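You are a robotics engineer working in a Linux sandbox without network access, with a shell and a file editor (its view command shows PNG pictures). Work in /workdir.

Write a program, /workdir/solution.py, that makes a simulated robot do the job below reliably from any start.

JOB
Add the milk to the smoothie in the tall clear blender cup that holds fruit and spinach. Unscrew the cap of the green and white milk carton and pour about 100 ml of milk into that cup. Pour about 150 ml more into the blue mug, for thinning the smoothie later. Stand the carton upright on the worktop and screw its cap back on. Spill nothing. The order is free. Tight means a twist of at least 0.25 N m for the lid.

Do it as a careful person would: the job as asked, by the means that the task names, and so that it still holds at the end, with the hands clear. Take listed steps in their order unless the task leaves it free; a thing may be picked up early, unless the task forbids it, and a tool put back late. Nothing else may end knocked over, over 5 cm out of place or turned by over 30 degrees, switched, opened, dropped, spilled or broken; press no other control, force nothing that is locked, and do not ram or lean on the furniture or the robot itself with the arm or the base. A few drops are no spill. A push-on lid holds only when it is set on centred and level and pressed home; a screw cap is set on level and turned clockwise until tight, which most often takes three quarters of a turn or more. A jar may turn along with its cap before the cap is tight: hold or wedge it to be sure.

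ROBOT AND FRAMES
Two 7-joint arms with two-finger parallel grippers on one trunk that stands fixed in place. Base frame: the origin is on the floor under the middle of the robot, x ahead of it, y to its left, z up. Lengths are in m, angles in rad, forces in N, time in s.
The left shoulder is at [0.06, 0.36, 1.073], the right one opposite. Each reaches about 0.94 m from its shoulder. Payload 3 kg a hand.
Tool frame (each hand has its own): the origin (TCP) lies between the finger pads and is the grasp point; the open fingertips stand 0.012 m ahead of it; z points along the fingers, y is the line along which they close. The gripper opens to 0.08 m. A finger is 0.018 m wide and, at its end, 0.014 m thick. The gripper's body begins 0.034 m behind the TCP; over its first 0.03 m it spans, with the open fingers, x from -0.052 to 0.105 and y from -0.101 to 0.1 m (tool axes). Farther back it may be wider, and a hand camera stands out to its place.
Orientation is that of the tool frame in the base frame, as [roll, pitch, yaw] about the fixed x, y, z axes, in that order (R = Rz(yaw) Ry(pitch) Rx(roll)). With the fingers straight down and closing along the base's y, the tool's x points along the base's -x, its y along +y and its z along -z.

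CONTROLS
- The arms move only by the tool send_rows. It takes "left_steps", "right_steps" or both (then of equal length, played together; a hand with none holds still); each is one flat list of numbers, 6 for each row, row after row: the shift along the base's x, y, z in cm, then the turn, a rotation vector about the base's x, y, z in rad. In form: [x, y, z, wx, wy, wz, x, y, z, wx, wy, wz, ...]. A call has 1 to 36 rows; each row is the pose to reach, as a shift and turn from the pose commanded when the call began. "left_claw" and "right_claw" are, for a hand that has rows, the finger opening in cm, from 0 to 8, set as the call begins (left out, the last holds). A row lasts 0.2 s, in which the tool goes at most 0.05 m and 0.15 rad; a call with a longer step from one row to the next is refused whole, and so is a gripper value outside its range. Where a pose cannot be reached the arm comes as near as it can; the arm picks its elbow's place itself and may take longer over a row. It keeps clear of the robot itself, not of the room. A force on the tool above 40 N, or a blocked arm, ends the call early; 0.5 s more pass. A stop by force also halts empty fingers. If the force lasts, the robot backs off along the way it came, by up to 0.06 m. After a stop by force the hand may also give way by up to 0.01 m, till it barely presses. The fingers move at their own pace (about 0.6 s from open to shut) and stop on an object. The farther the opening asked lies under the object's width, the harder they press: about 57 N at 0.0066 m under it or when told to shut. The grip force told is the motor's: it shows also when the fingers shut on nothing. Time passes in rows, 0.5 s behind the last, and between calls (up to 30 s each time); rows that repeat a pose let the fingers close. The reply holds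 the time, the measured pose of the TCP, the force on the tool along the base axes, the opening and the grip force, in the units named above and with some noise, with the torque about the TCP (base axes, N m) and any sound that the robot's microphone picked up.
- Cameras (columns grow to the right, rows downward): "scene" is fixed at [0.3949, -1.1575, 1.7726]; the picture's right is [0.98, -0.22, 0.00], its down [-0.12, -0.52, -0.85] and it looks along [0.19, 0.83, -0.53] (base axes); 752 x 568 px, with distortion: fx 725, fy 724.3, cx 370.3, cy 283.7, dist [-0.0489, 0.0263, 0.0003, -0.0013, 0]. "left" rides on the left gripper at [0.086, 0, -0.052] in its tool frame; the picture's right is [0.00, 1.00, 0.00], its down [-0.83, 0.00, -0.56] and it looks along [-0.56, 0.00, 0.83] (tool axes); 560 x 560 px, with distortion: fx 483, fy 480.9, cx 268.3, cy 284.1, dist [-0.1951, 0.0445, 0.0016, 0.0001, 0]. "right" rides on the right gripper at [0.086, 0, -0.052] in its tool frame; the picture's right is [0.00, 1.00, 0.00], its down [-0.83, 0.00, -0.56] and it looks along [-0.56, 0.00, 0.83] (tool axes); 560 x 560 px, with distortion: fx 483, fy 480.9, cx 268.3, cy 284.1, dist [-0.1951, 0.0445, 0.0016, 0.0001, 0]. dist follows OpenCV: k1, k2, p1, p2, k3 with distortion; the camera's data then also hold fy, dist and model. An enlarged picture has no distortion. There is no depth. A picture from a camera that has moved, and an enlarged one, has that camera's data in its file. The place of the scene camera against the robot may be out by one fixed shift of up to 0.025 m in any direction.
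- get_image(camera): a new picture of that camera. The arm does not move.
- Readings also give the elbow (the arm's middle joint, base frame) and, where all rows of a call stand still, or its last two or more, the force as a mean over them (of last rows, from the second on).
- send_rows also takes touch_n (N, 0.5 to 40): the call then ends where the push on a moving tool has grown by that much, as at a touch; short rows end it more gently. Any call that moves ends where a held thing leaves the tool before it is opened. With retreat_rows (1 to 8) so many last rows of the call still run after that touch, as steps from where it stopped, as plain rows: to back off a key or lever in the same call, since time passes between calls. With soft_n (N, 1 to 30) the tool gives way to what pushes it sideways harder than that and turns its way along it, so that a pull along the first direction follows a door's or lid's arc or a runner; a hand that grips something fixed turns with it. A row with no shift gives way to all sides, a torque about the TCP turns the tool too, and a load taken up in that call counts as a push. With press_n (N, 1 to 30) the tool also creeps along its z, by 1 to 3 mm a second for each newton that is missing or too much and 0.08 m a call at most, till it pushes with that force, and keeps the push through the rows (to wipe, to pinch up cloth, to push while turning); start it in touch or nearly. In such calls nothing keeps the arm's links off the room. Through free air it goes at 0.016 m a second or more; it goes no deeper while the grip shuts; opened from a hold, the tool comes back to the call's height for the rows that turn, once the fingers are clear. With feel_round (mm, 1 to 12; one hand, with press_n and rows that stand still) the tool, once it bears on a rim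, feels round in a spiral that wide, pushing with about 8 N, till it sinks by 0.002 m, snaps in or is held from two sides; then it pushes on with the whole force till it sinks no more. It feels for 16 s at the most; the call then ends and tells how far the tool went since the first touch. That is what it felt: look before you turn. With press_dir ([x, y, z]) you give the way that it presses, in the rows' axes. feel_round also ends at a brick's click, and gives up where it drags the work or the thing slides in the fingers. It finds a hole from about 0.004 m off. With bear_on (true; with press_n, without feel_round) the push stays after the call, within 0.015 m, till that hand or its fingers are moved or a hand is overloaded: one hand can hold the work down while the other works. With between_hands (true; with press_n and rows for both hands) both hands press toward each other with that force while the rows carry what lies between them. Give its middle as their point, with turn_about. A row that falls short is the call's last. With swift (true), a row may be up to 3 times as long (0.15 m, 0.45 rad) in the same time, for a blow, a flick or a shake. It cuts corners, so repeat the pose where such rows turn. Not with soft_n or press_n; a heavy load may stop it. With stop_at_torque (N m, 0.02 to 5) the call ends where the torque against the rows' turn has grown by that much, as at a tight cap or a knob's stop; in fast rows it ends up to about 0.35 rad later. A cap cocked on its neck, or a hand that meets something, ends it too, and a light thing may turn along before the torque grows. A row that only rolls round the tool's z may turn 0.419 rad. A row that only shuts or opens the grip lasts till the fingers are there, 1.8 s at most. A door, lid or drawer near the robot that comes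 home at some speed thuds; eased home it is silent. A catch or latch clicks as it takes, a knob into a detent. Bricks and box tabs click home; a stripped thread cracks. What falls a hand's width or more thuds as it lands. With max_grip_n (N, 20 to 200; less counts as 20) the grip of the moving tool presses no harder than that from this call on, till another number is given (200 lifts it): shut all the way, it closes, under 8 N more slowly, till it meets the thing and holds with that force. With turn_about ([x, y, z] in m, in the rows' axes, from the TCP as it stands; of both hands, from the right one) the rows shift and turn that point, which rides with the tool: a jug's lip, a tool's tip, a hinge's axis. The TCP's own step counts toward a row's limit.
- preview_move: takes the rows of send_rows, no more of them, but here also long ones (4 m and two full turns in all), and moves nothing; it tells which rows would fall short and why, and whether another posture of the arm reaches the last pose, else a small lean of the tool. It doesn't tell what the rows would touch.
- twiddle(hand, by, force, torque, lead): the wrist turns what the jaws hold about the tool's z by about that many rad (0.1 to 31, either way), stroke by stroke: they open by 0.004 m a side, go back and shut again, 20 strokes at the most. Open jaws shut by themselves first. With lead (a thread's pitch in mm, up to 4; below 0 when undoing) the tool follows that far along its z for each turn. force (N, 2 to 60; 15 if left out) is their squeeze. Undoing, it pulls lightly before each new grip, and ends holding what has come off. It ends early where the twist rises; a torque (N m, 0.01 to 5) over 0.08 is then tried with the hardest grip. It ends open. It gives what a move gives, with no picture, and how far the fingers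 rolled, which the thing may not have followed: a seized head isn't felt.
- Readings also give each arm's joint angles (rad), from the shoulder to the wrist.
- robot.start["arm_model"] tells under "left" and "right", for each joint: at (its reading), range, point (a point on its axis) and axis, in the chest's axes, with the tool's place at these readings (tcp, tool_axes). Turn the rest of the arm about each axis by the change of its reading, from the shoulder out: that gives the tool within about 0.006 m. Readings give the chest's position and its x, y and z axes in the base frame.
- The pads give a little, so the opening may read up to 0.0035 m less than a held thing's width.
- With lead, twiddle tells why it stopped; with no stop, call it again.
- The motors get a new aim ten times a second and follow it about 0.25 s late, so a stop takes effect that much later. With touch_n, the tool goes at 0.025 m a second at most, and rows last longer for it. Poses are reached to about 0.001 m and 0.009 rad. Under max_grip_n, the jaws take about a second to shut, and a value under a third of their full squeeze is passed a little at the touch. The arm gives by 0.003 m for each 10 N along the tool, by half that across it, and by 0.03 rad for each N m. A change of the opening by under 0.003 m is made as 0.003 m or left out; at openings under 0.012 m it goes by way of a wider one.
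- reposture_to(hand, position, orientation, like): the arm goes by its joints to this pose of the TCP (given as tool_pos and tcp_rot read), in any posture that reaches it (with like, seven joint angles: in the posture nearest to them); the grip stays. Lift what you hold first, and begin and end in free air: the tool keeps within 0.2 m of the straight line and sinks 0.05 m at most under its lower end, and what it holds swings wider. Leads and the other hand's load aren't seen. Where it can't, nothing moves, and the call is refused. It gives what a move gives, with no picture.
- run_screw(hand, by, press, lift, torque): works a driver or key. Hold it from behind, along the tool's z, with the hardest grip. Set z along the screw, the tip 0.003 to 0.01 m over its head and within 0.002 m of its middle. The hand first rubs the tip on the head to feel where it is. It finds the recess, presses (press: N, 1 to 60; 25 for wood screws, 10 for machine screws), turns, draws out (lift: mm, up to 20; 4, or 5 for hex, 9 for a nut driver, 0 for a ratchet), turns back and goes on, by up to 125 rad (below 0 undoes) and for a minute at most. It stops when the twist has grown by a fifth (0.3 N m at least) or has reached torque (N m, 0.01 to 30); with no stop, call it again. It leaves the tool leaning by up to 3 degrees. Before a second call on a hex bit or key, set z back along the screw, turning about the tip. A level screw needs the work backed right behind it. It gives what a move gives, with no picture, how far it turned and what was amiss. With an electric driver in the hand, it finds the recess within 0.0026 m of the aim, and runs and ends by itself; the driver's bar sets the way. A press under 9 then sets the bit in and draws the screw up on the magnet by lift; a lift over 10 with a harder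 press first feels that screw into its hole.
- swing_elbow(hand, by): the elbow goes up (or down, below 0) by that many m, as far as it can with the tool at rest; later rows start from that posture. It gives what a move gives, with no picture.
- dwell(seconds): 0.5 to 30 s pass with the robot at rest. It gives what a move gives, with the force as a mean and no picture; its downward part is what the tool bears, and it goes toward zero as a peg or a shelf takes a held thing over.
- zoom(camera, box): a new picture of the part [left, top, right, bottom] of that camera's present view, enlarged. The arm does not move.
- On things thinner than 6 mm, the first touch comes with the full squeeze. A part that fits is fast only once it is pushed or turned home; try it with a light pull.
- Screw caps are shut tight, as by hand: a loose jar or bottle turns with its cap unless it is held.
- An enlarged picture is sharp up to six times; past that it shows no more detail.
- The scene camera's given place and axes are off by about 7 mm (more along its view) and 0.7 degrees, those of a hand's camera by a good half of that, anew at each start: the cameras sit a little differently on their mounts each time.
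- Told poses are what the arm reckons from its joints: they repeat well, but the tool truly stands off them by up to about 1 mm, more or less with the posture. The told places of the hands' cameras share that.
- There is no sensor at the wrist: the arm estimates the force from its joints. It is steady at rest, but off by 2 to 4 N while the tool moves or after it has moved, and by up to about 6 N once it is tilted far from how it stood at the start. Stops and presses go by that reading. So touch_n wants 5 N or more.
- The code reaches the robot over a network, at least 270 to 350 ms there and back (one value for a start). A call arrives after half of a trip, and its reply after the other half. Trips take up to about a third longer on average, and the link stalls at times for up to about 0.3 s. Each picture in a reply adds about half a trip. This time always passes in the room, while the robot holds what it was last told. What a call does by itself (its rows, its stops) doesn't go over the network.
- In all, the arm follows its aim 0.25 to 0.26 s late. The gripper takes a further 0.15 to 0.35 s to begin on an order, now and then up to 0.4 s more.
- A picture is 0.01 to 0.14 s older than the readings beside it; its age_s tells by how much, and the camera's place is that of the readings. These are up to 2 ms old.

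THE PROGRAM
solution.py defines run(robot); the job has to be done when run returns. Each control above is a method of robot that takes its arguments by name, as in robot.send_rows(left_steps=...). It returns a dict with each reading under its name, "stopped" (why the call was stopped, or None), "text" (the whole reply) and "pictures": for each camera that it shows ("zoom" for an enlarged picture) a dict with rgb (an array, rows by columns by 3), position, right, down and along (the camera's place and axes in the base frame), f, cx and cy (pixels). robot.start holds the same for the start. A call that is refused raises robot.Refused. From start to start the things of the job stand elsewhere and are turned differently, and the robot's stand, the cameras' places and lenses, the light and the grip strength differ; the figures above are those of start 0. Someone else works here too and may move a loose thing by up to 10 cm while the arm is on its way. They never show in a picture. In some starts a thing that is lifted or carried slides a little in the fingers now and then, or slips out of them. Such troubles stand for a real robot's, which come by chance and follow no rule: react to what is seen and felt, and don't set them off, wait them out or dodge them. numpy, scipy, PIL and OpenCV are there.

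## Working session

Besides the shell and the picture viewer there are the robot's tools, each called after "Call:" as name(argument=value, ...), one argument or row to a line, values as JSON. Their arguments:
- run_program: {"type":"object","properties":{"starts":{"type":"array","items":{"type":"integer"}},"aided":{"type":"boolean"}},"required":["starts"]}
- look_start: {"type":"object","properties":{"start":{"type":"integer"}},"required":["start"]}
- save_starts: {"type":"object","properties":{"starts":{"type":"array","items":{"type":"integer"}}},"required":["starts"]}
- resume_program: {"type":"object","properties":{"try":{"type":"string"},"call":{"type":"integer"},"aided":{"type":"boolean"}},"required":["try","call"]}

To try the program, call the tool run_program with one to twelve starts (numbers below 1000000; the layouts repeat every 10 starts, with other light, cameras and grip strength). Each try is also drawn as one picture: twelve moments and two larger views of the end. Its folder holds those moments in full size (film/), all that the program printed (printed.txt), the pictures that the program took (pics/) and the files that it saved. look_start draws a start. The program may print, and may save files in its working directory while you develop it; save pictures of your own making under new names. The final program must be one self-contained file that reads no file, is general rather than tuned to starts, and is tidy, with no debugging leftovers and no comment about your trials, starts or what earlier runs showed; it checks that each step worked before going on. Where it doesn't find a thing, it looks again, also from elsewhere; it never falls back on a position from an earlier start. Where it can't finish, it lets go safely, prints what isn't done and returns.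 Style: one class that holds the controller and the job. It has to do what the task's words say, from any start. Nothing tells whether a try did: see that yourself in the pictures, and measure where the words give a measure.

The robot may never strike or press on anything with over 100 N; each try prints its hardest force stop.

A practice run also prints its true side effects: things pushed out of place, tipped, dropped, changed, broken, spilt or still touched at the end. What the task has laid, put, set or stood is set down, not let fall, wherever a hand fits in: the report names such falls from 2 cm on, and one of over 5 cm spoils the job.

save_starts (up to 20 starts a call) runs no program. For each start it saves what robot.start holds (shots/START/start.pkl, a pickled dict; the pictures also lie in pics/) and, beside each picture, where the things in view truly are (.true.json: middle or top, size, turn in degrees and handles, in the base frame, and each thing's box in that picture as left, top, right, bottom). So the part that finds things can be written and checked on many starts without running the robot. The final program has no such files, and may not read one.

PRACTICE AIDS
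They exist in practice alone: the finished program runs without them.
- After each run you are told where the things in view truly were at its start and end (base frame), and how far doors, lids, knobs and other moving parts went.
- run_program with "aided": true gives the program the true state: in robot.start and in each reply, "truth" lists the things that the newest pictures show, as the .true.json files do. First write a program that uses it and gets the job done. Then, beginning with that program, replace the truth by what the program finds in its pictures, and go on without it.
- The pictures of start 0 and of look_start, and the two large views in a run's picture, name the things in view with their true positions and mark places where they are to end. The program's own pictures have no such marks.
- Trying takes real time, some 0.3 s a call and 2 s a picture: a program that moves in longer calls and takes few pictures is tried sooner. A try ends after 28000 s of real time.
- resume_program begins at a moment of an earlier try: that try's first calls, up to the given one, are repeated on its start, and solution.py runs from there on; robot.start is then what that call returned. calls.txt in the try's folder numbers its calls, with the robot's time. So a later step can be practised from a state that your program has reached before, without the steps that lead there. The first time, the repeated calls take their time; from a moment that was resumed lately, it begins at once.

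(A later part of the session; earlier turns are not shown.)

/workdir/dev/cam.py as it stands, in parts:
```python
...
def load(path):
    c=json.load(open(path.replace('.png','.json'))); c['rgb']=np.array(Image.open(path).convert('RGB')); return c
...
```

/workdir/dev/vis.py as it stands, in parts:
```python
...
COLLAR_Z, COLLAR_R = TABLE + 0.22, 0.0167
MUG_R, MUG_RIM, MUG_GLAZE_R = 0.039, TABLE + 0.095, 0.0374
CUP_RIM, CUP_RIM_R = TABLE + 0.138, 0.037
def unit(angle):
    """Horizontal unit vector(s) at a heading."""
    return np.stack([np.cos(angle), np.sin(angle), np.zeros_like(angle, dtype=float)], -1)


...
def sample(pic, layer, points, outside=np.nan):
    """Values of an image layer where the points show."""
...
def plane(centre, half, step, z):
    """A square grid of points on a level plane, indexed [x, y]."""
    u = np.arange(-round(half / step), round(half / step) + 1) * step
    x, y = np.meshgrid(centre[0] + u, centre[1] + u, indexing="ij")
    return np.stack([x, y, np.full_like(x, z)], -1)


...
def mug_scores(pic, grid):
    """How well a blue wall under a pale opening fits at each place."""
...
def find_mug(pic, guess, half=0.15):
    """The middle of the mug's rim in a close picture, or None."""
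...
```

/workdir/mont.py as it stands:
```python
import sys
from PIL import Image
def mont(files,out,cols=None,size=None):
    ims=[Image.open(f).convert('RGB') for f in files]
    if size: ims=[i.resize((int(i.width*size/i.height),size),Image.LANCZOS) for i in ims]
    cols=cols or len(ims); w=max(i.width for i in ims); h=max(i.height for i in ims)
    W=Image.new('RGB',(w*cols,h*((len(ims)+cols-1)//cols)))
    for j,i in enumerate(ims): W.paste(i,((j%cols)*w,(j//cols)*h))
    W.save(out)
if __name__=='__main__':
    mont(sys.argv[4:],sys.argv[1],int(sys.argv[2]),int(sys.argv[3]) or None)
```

View /workdir/runs/005_start9/film.png

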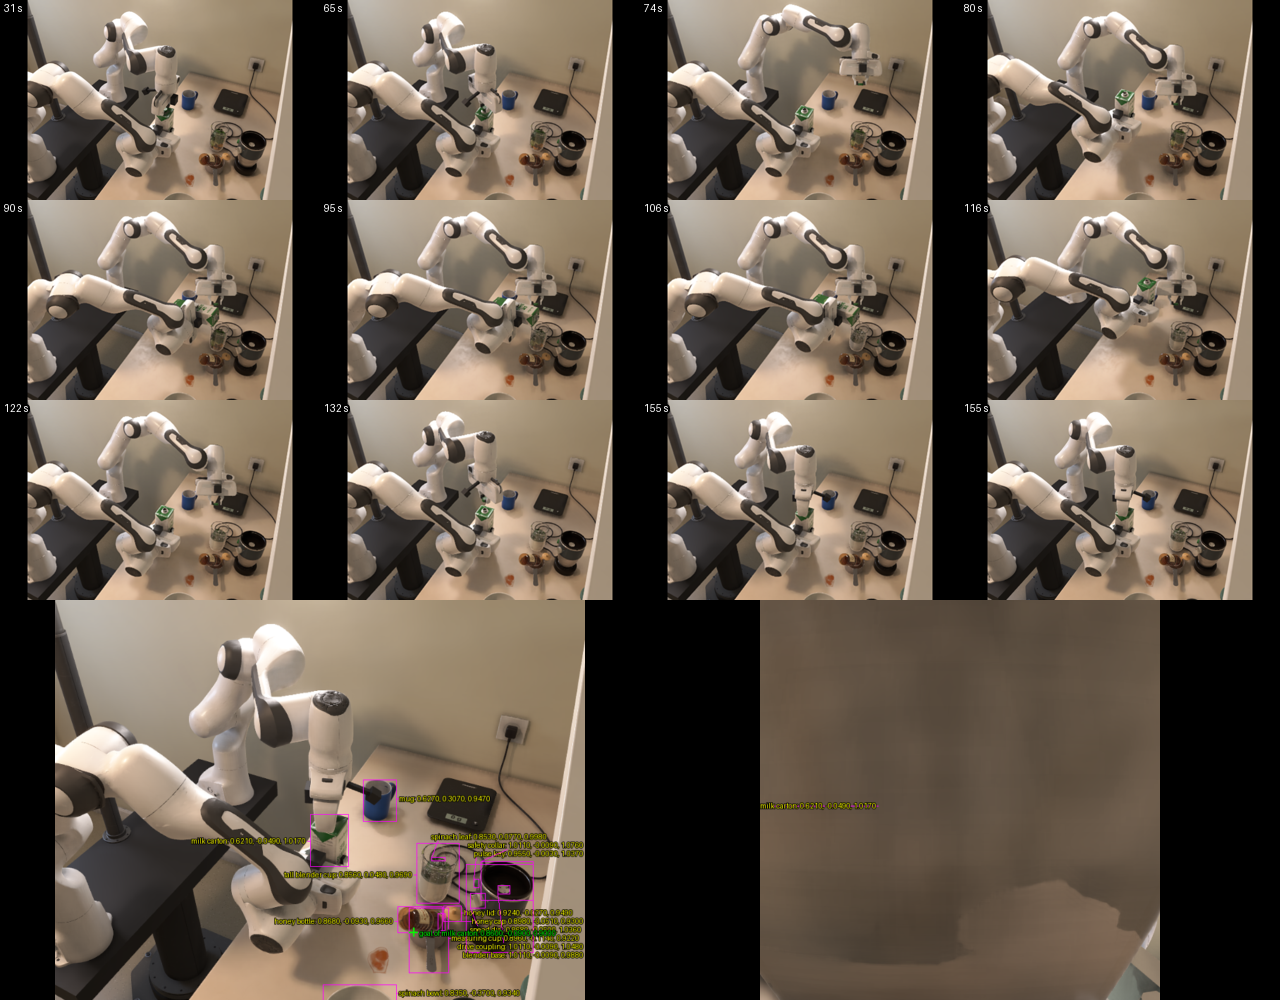

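```bash
cd /workdir; ls runs/005_start9/pics | grep png | tr '\n' ' '; echo; ls runs/004_start9/pics | grep png | tr '\n' ' '; cat runs/005_start9/solution.py; cat runs/004_start9/solution.py
```

```text
032_left.png 033_zoom.png 039_left.png 041_left.png 044_zoom.png 046_left.png 049_zoom.png 051_left.png 053_zoom.png 056_left.png 059_left.png 060_zoom.png 067_left.png 069_left.png 071_left.png 074_left.png 
032_left.png 039_left.png 040_scene.png 042_left.png 045_left.png 047_left.png 050_left.png 052_left.png 055_left.png 057_left.png 060_left.png 062_left.png 065_left.png 067_left.png 069_left.png 072_left.png 074_left.png 075_scene.png 077_left.png 079_left.png 082_left.png 084_left.png 086_left.png 089_left.png 091_left.png import sys; sys.path.insert(0,'/workdir/dev')
from base import *
def run(robot):
    b=B(robot); M=np.array([0.856,0.048,1.038])
    pl,Rl=b.pose('left'); ql=b.q('left'); b.move('left',pl+[0,0,.1])
    p,R=lookat(np.array([0.856-0.10,0.048+0.22,1.06]),[0.856,0.048,0.985],[0,0,1]); print(p,R)
    b.move('left',p+[0,0.03,.1],R); b.move('left',p,R); b.st('left'); im=b.img('left'); Z=lambda: b.zoom(('left',im),[0.856,0.048,0.955],130)
    Z()
    pr,Rr=b.pose('right'); b.move('right',pr+[0,0,.09],v=0.015)
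    y=np.radians(80); d=np.array([np.sin(y),-np.cos(y),0])
    def pp(deg):
        th=np.radians(deg); k=max(0,76-deg)
        return pourpose(y,th,M+d*(-0.012-k*0.0022)+[0,0,0.042+k*0.0019])
    b.move('right',*pp(0.1),v=0.02); b.st('right')
    b.path('right',[pp(a) for a in np.linspace(2,78,30)]); b.st('right'); b.img('left')
    for a in (81,84,86):
        b.path('right',[pp(x) for x in np.linspace(a-2,a,3)]); b.st('right',a); b.img('left')
        r=b.call('dwell',seconds=2); Z()
    r=b.call('dwell',seconds=2); b.img('left')
    b.path('right',[pp(x) for x in np.linspace(a-4,0.1,25)]); b.st('right'); b.img('left'); Z()
    b.move('right',pr+[0,0,.09],Rr); b.move('right',pr,Rr,v=0.015); b.st('right')
    b.move('left',p+[0,0.03,.1],R); b.move('left',pl+[0,0,.05],Rl); b.img('left'); b.st('left')
    b.move('left',pl+[0,0,.005],Rl,v=0.01); b.img('left'); b.st('left')
    r=b.call('send_rows',left_steps=[0]*30,press_n=6); b.st('left'); b.img('left'); print(b.truth('lid'))
    r=b.call('twiddle',hand='left',by=12,force=40,torque=0.45,lead=3); print(r['text']); b.img('left'); print(b.truth('lid'))
import sys; sys.path.insert(0,'/workdir/dev')
from base import *
def run(robot):
    b=B(robot); M=np.array([0.627,0.307,0.995])
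    p,R=b.pose('left'); b.move('left',p+[0,0,.1])
    p,R=lookat(M+[0.03,0.13,0.19],M+[0,0,-0.02],[0,-1,0]); print(p,R)
    b.move('left',p+[0,0,.05],R); b.move('left',p,R); b.st('left'); b.img('left')
    p,R=b.pose('right'); b.move('right',p+[0,0,.06],v=0.015)
    y=np.radians(90)
    def pp(deg):
        th=np.radians(deg); z=max(0.995+0.04, 0.915+0.027+0.219*np.cos(th), 0.92+0.108*np.cos(th)+0.1*np.sin(th)+0.03*np.cos(th)-0.01)
        return pourpose(y,th,[M[0]-0.015-max(0,50-deg)*0.002,M[1],z+max(0,50-deg)*0.0006])
    b.move('right',*pp(0.1),v=0.02); b.st('right')
    b.path('right',[pp(a) for a in np.linspace(2,55,25)]); b.st('right'); b.img('left'); b.img('scene')
    for a in np.arange(58,86,3):
        b.path('right',[pp(x) for x in np.linspace(a-2,a,3)]); b.st('right',a); b.img('left')
        r=b.call('dwell',seconds=3); print('   ',r['right_mean force'],r['right_wrist_torque'],[ (t['name'],t['tilt']) for t in r['truth'] if 'milk' in t['name']]); b.img('left')
        if a in(76,): b.img('scene')
    print(r['text']); print([t for t in r['truth'] if 'spin' not in t['name'] and 'honey' not in t['name']])
    b.path('right',[pp(x) for x in np.linspace(a-2,30,15)]); b.st('right'); b.img('left')
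```

```bash
cd /workdir; P=runs/005_start9/pics; python3 mont.py /tmp/a.png 4 440 $P/033_zoom.png $P/044_zoom.png $P/049_zoom.png $P/053_zoom.png $P/060_zoom.png $P/051_left.png $P/056_left.png $P/069_left.png; P=runs/004_start9/pics; python3 mont.py /tmp/b.png 4 440 $P/032_left.png $P/077_left.png $P/079_left.png $P/082_left.png $P/084_left.png $P/086_left.png $P/089_left.png $P/091_left.png
```

```text
(no output)
```

View /tmp/a.png

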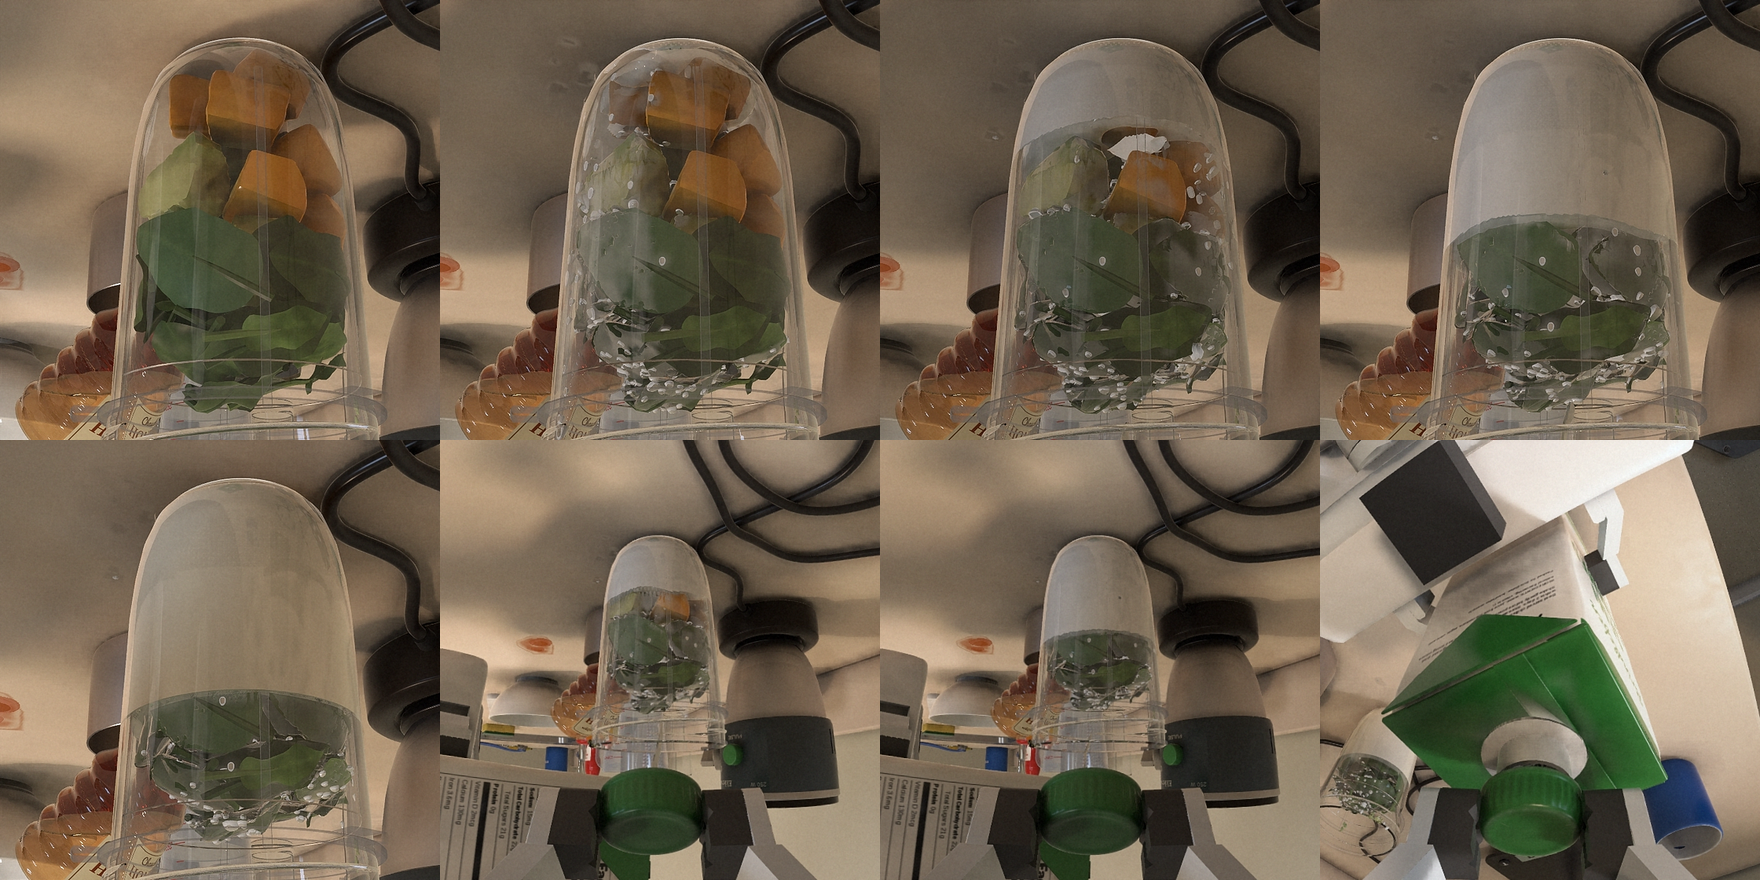

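View /tmp/b.png

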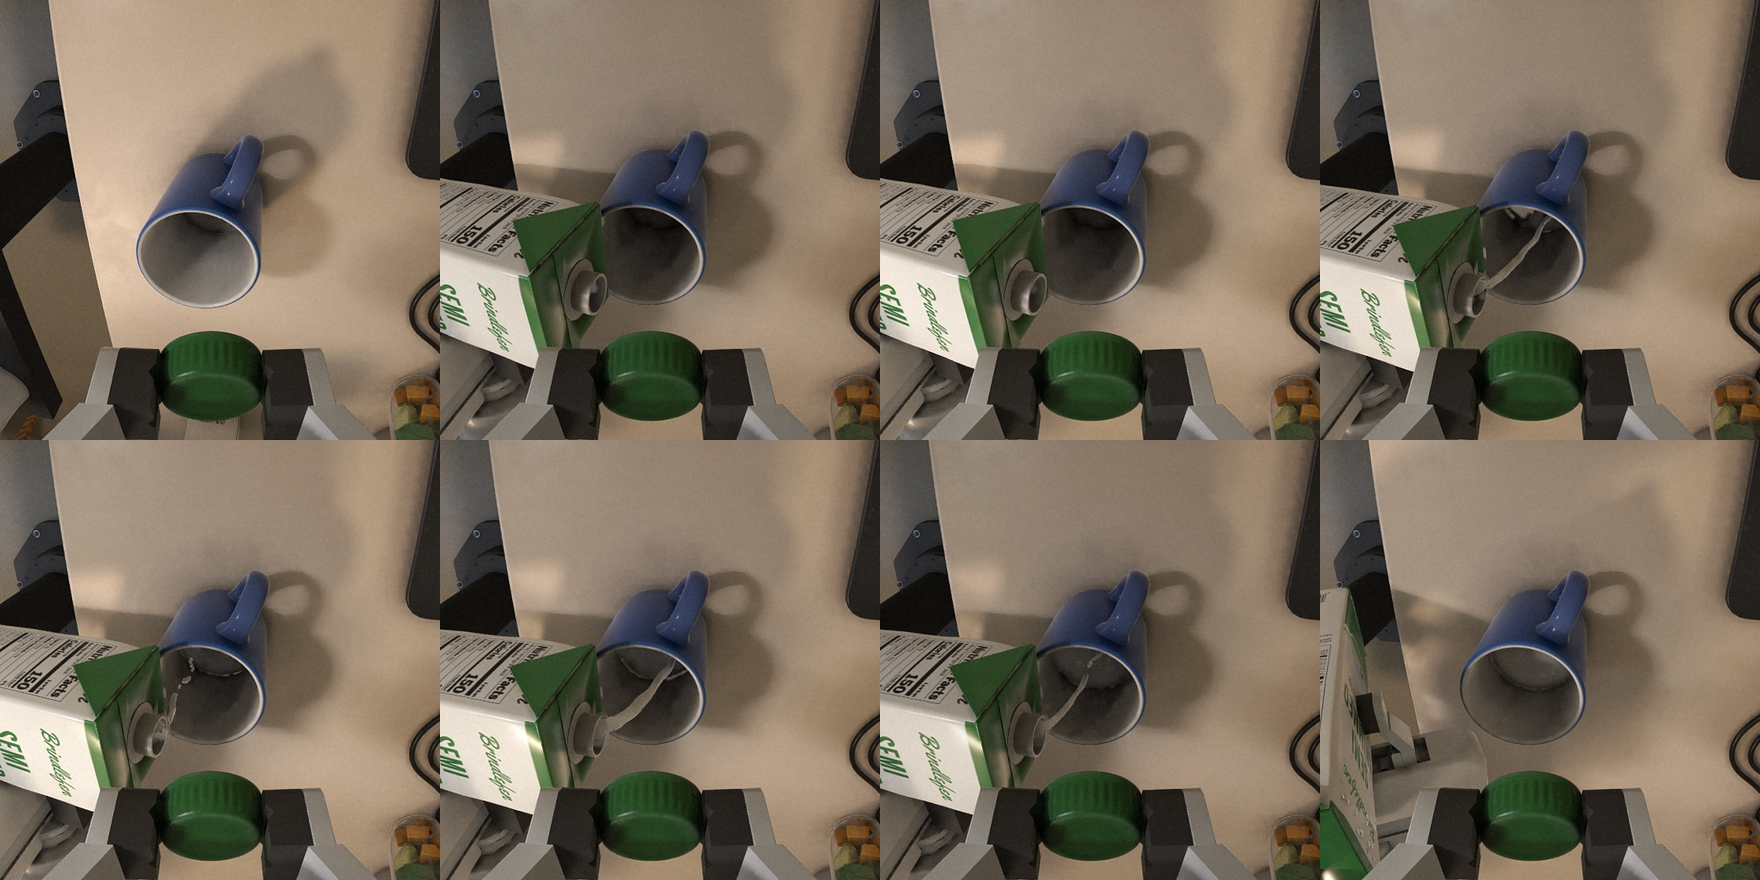

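```bash
cd /workdir/dev; head -20 ../runs/005_start9/timing.txt; cat ../runs/005_start9/pics/033_zoom.json; python3 - <<'E'
import pickle,numpy as np,cv2
rows=[]
for s in (20,21,23,24,26,28):
    L=lambda n:pickle.load(open(f'../runs/006_start{s}/{n}.pkl','rb'))
    rows.append(np.vstack([cv2.resize(L(n)['rgb'],(320,320),interpolation=cv2.INTER_AREA) for n in('survey_left','survey_right','mug0','cap1')]))
cv2.imwrite('/tmp/a.png',np.hstack(rows)[...,::-1])
s=pickle.load(open('../shots/0/start.pkl','rb')); print(s.keys()); print(s['arm_model']); print({k:v for k,v in s['pictures']['left'].items() if k!='rgb'})
for i in range(20):
    s=pickle.load(open(f'../shots/{i}/start.pkl','rb')); print(i,s['left_tool_pos'],s['right_tool_pos'],s['chest position'])
E
```

```text
send_rows 66.7 5.9
send_rows 74.4 27.0
send_rows 76.5 6.2
get_image 76.5 2.5
zoom 76.5 2.9
send_rows 80.3 7.7
send_rows 83.3 11.5
send_rows 90.1 37.0
get_image 90.1 14.4
send_rows 92.1 35.3
get_image 92.1 18.6
dwell 95.4 115.1
zoom 95.4 16.3
send_rows 97.4 58.2
get_image 97.4 16.4
dwell 100.7 110.9
zoom 100.7 19.4
send_rows 102.6 72.8
get_image 102.6 20.7
dwell 105.9 157.4
{"position": [0.7566, 0.2678, 1.0592], "right": [0.9094, 0.4159, 0.0046], "down": [0.1194, -0.2716, 0.955], "along": [0.3985, -0.8679, -0.2967], "f": 993.7, "cx": 287.4, "cy": 393.0, "age_s": 0.024}dict_keys(['stopped', 'text', 't', 'left_tool_pos', 'left_tcp_rot', 'left_force', 'left_wrist_torque', 'left_width', 'left_grip_force', 'left_joint angles', 'left_elbow', 'right_tool_pos', 'right_tcp_rot', 'right_force', 'right_wrist_torque', 'right_width', 'right_grip_force', 'right_joint angles', 'right_elbow', 'chest position', 'chest axes', 'pictures', 'arm_model'])
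{'left': {'at': [0.6915, -0.08919, 0.09983, 1.46538, 0.00873, 1.7661, 0.79343], 'range': [[-2.86234, 2.86234], [-1.72788, 1.72788], [-2.86234, 2.86234], [0.10472, 3.03687], [-2.86234, 2.86234], [-0.57596, 3.12414], [-3.64774, 2.07694]], 'point': [[0.06, 0.36, 0.0], [0.06, 0.36, 0.0], [0.0383, 0.3779, 0.3147], [0.0961, 0.3195, 0.3221], [0.3489, 0.0619, 0.4771], [0.3489, 0.0619, 0.4771], [0.4106, -0.0006, 0.37]], 'axis': [[0.0, 0.0, -1.0], [0.6377, 0.7703, 0.0], [0.0686, -0.0568, -0.996], [0.711, 0.7032, 0.0089], [-0.6888, 0.6988, -0.193], [0.7122, 0.702, 0.0003], [0.0006, -0.001, 1.0]], 'slides': [False, False, False, False, False, False, False], 'tcp': [0.4105, -0.0005, 0.27], 'tool_axes': [[-1.0, -0.0008, 0.0006], [-0.0008, 1.0, 0.001], [-0.0006, 0.001, -1.0]]}, 'right': {'at': [0.011, -0.57125, 0.07208, 2.05286, 0.03927, 1.65876, 0.0754], 'range': [[-2.86234, 2.86234], [-1.72788, 1.72788], [-2.86234, 2.86234], [0.10472, 3.03687], [-2.86234, 2.86234], [-0.57596, 3.12414], [-3.64774, 2.07694]], 'point': [[0.06, -0.36, 0.0], [0.06, -0.36, 0.0], [-0.1108, -0.3619, 0.2658], [-0.0417, -0.3552, 0.3103], [0.3323, -0.3238, 0.4262], [0.3323, -0.3238, 0.4262], [0.4201, -0.3172, 0.3192]], 'axis': [[0.0, 0.0, 1.0], [-0.0109, 0.9999, 0.0], [-0.5406, -0.0059, 0.8413], [-0.0715, 0.9967, -0.039], [0.9933, 0.0747, 0.0878], [-0.075, 0.9972, 0.0001], [0.0, 0.0001, -1.0]], 'slides': [False, False, False, False, False, False, False], 'tcp': [0.42, -0.3172, 0.2192], 'tool_axes': [[-1.0, 0.0004, 0.0], [0.0004, 1.0, 0.0001], [0.0, 0.0001, -1.0]]}}
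{'position': array([ 0.3242, -0.0017,  1.3948]), 'right': array([ 2.e-04,  1.e+00, -9.e-04]), 'down': array([8.275e-01, 3.000e-04, 5.614e-01]), 'along': array([ 5.614e-01, -8.000e-04, -8.275e-01]), 'f': 483.0, 'cx': 268.3, 'cy': 284.1, 'fy': 480.9, 'dist': array([-1.951e-01,  4.450e-02,  1.600e-03,  1.000e-04,  0.000e+00]), 'model': 'radial', 'age_s': 0.085}
0 [0.4105, -0.0004, 1.3431] [0.42, -0.3172, 1.2923] [0.0001, -0.0001, 1.0731]
1 [0.4765, 0.2792, 1.3686] [0.4623, -0.146, 1.3187] [-0.0002, -0.0, 1.073]
2 [0.4487, 0.2698, 1.2997] [0.542, -0.1265, 1.3277] [0.0, -0.0002, 1.0731]
3 [0.5875, 0.1601, 1.3014] [0.4393, -0.2057, 1.3752] [0.0002, 0.0001, 1.0729]
4 [0.4103, 0.016, 1.3727] [0.4681, -0.3915, 1.3631] [0.0, 0.0001, 1.073]
5 [0.4727, 0.1089, 1.3534] [0.4849, -0.3008, 1.2868] [-0.0001, 0.0001, 1.073]
6 [0.5934, 0.2293, 1.3123] [0.467, -0.2139, 1.3315] [0.0, 0.0001, 1.073]
7 [0.4765, 0.0947, 1.2678] [0.4345, -0.2918, 1.2867] [-0.0001, -0.0, 1.0731]
8 [0.4977, 0.2194, 1.3423] [0.4524, -0.175, 1.3628] [0.0001, -0.0, 1.0731]
9 [0.5333, 0.2054, 1.2932] [0.5152, -0.214, 1.2826] [-0.0001, -0.0001, 1.0731]
10 [0.4098, 0.0251, 1.3461] [0.4315, -0.4033, 1.2813] [-0.0001, -0.0, 1.0729]
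11 [0.5518, 0.2645, 1.3141] [0.5445, -0.2574, 1.3546] [-0.0003, -0.0, 1.0729]
12 [0.5506, 0.3472, 1.302] [0.5411, -0.2145, 1.34] [-0.0, -0.0002, 1.0731]
13 [0.4675, 0.1291, 1.376] [0.4941, -0.3202, 1.3648] [-0.0, -0.0, 1.073]
14 [0.4095, 0.028, 1.3718] [0.5401, -0.4284, 1.2906] [0.0001, -0.0, 1.073]
15 [0.461, 0.1511, 1.3567] [0.5268, -0.3052, 1.3244] [-0.0001, 0.0001, 1.0729]
16 [0.4636, 0.1447, 1.283] [0.529, -0.3427, 1.3134] [-0.0003, 0.0, 1.0733]
17 [0.4676, 0.1287, 1.2935] [0.4197, -0.2446, 1.3774] [-0.0001, 0.0001, 1.073]
18 [0.4668, 0.1319, 1.3353] [0.5707, -0.2663, 1.3447] [-0.0, 0.0001, 1.0728]
19 [0.5077, 0.1347, 1.3586] [0.5495, -0.3689, 1.3235] [-0.0, 0.0002, 1.073]
```

View /tmp/a.png

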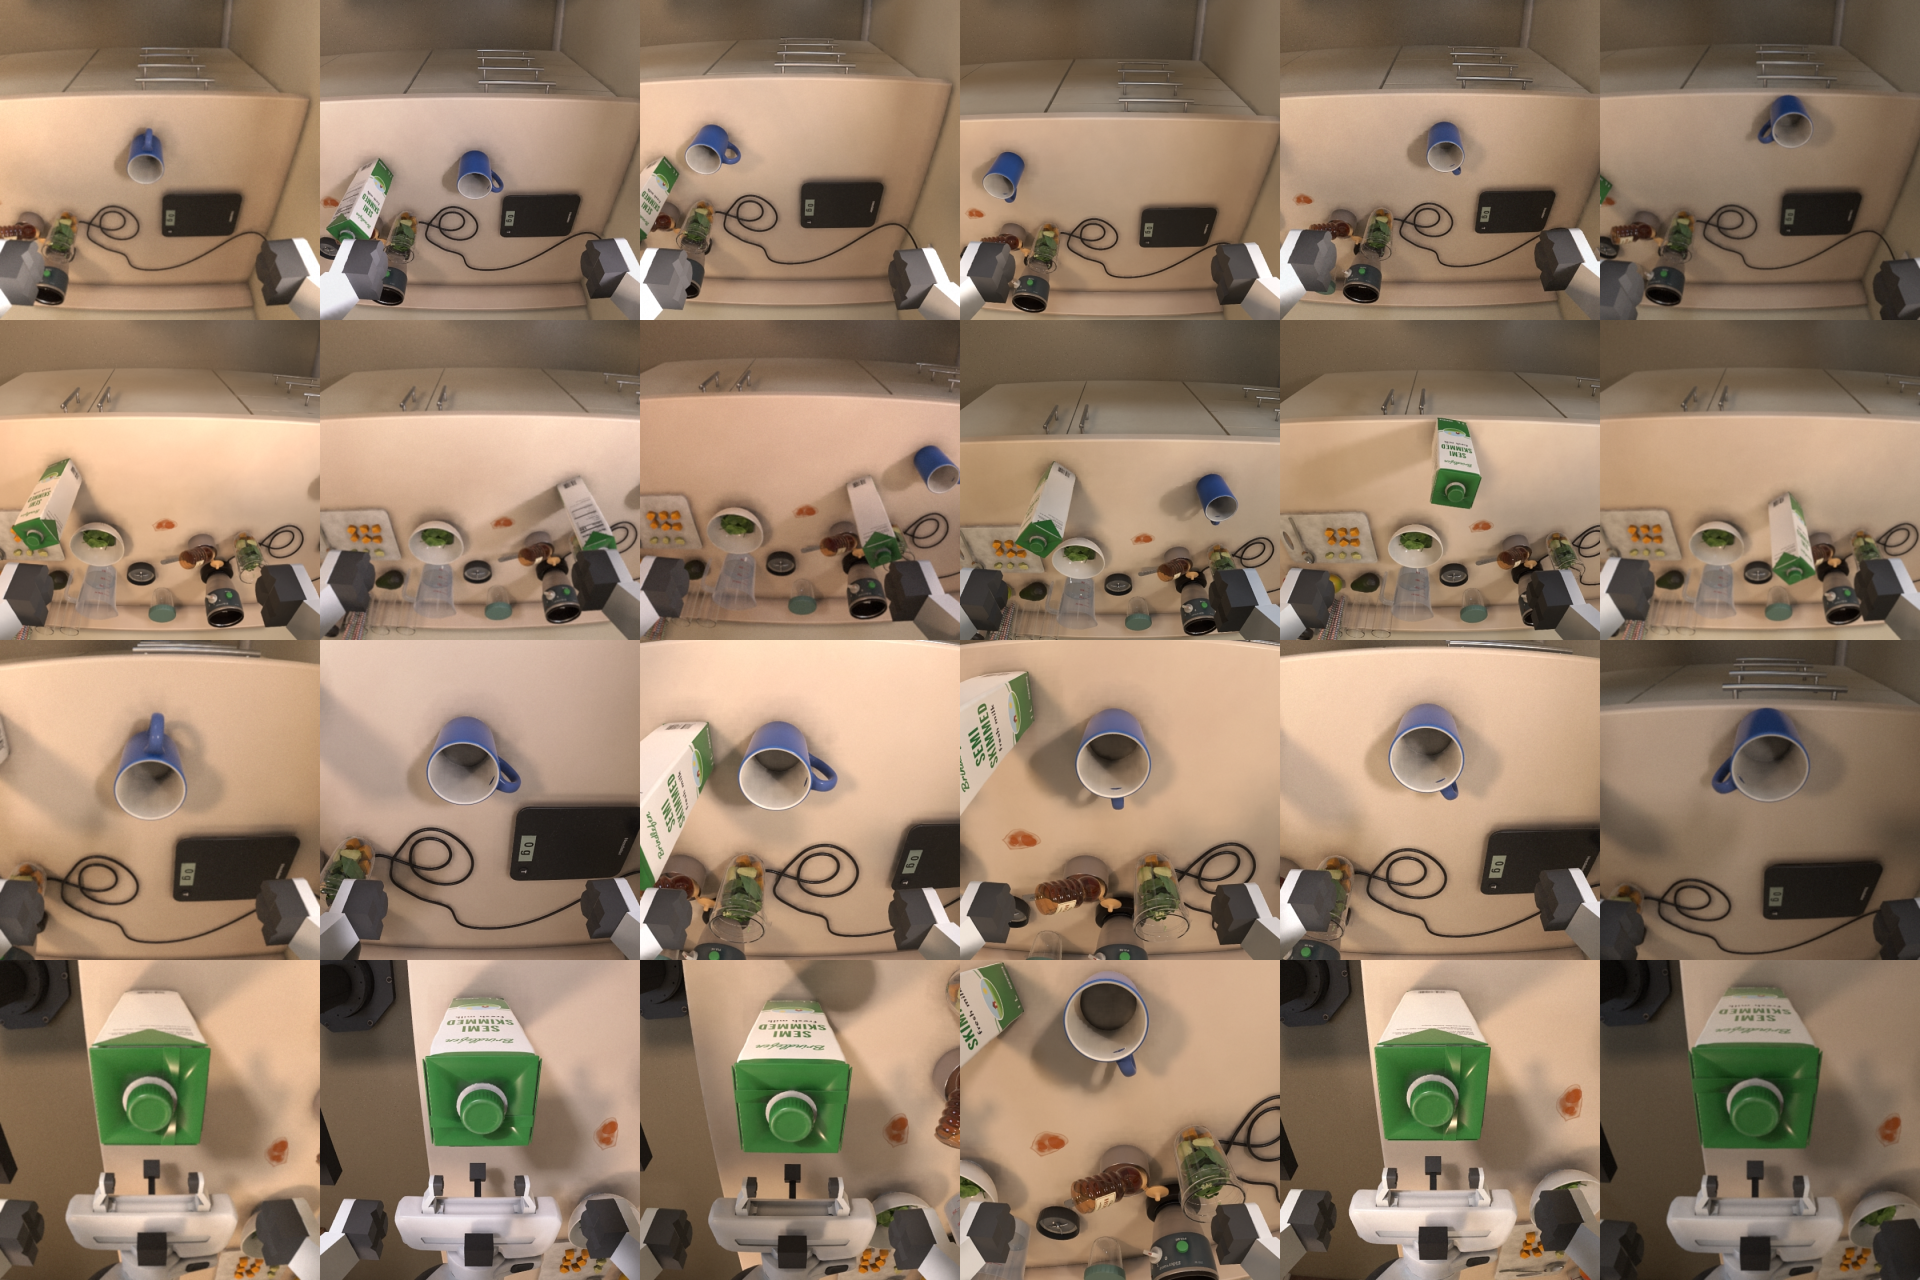

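```bash
cd /workdir/dev; python3 - <<'E'
import pickle,numpy as np,cv2
from vis import *
rows=[]
for s in (20,21,23,24,26,28):
    L=lambda n:pickle.load(open(f'../runs/006_start{s}/{n}.pkl','rb'))
    T=lambda c,n:[x for x in c['truth'] if x['name']==n][0]
    col=[]
    def orth(c,xy,half,z):
        g=plane(xy,half,half/160,z)[:320,:320]
        return np.stack([sample(c,c['rgb'][...,k].astype('f4'),g,0) for k in range(3)],-1).astype('u1')
    c=L('top0' if s==24 else 'cap0'); t=T(c,'milk carton'); col.append(orth(c,t['centre'],0.045,COLLAR_Z))
    c=L('mug0'); t=T(c,'mug'); xy=np.array(t['centre'])-0.019*unit(np.radians(t['yaw'])); col.append(orth(c,xy,0.06,MUG_RIM))
    grid=plane(xy,.15,.004,.9).reshape(-1,3); sc=mug_scores(c,grid); f=find_mug(c,xy); print(s,sc.max(),1e3*(grid[sc.argmax()]-xy)[:2],f and (1e3*(f[0]-xy[:2]),len(f[1])))
    c=L('cup0'); t=T(c,'tall blender cup'); col.append(orth(c,t['centre'],0.06,CUP_RIM))
    rows.append(np.vstack(col))
cv2.imwrite('/tmp/a.png',np.hstack(rows)[...,::-1])
E
```

```text
20 0.54353666 [-4.  0.] (array([-7.05038232, -0.46080163]), 47)
21 0.5537012 [12.  4.] (array([-0.76371856,  7.26216291]), 55)
23 0.53572166 [12.  0.] (array([ 4.80255082, -2.49634874]), 39)
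24 0.38033512 [16. -4.] None
26 0.3873855 [-4.  0.] None
28 0.5761496 [-4.  4.] None
```

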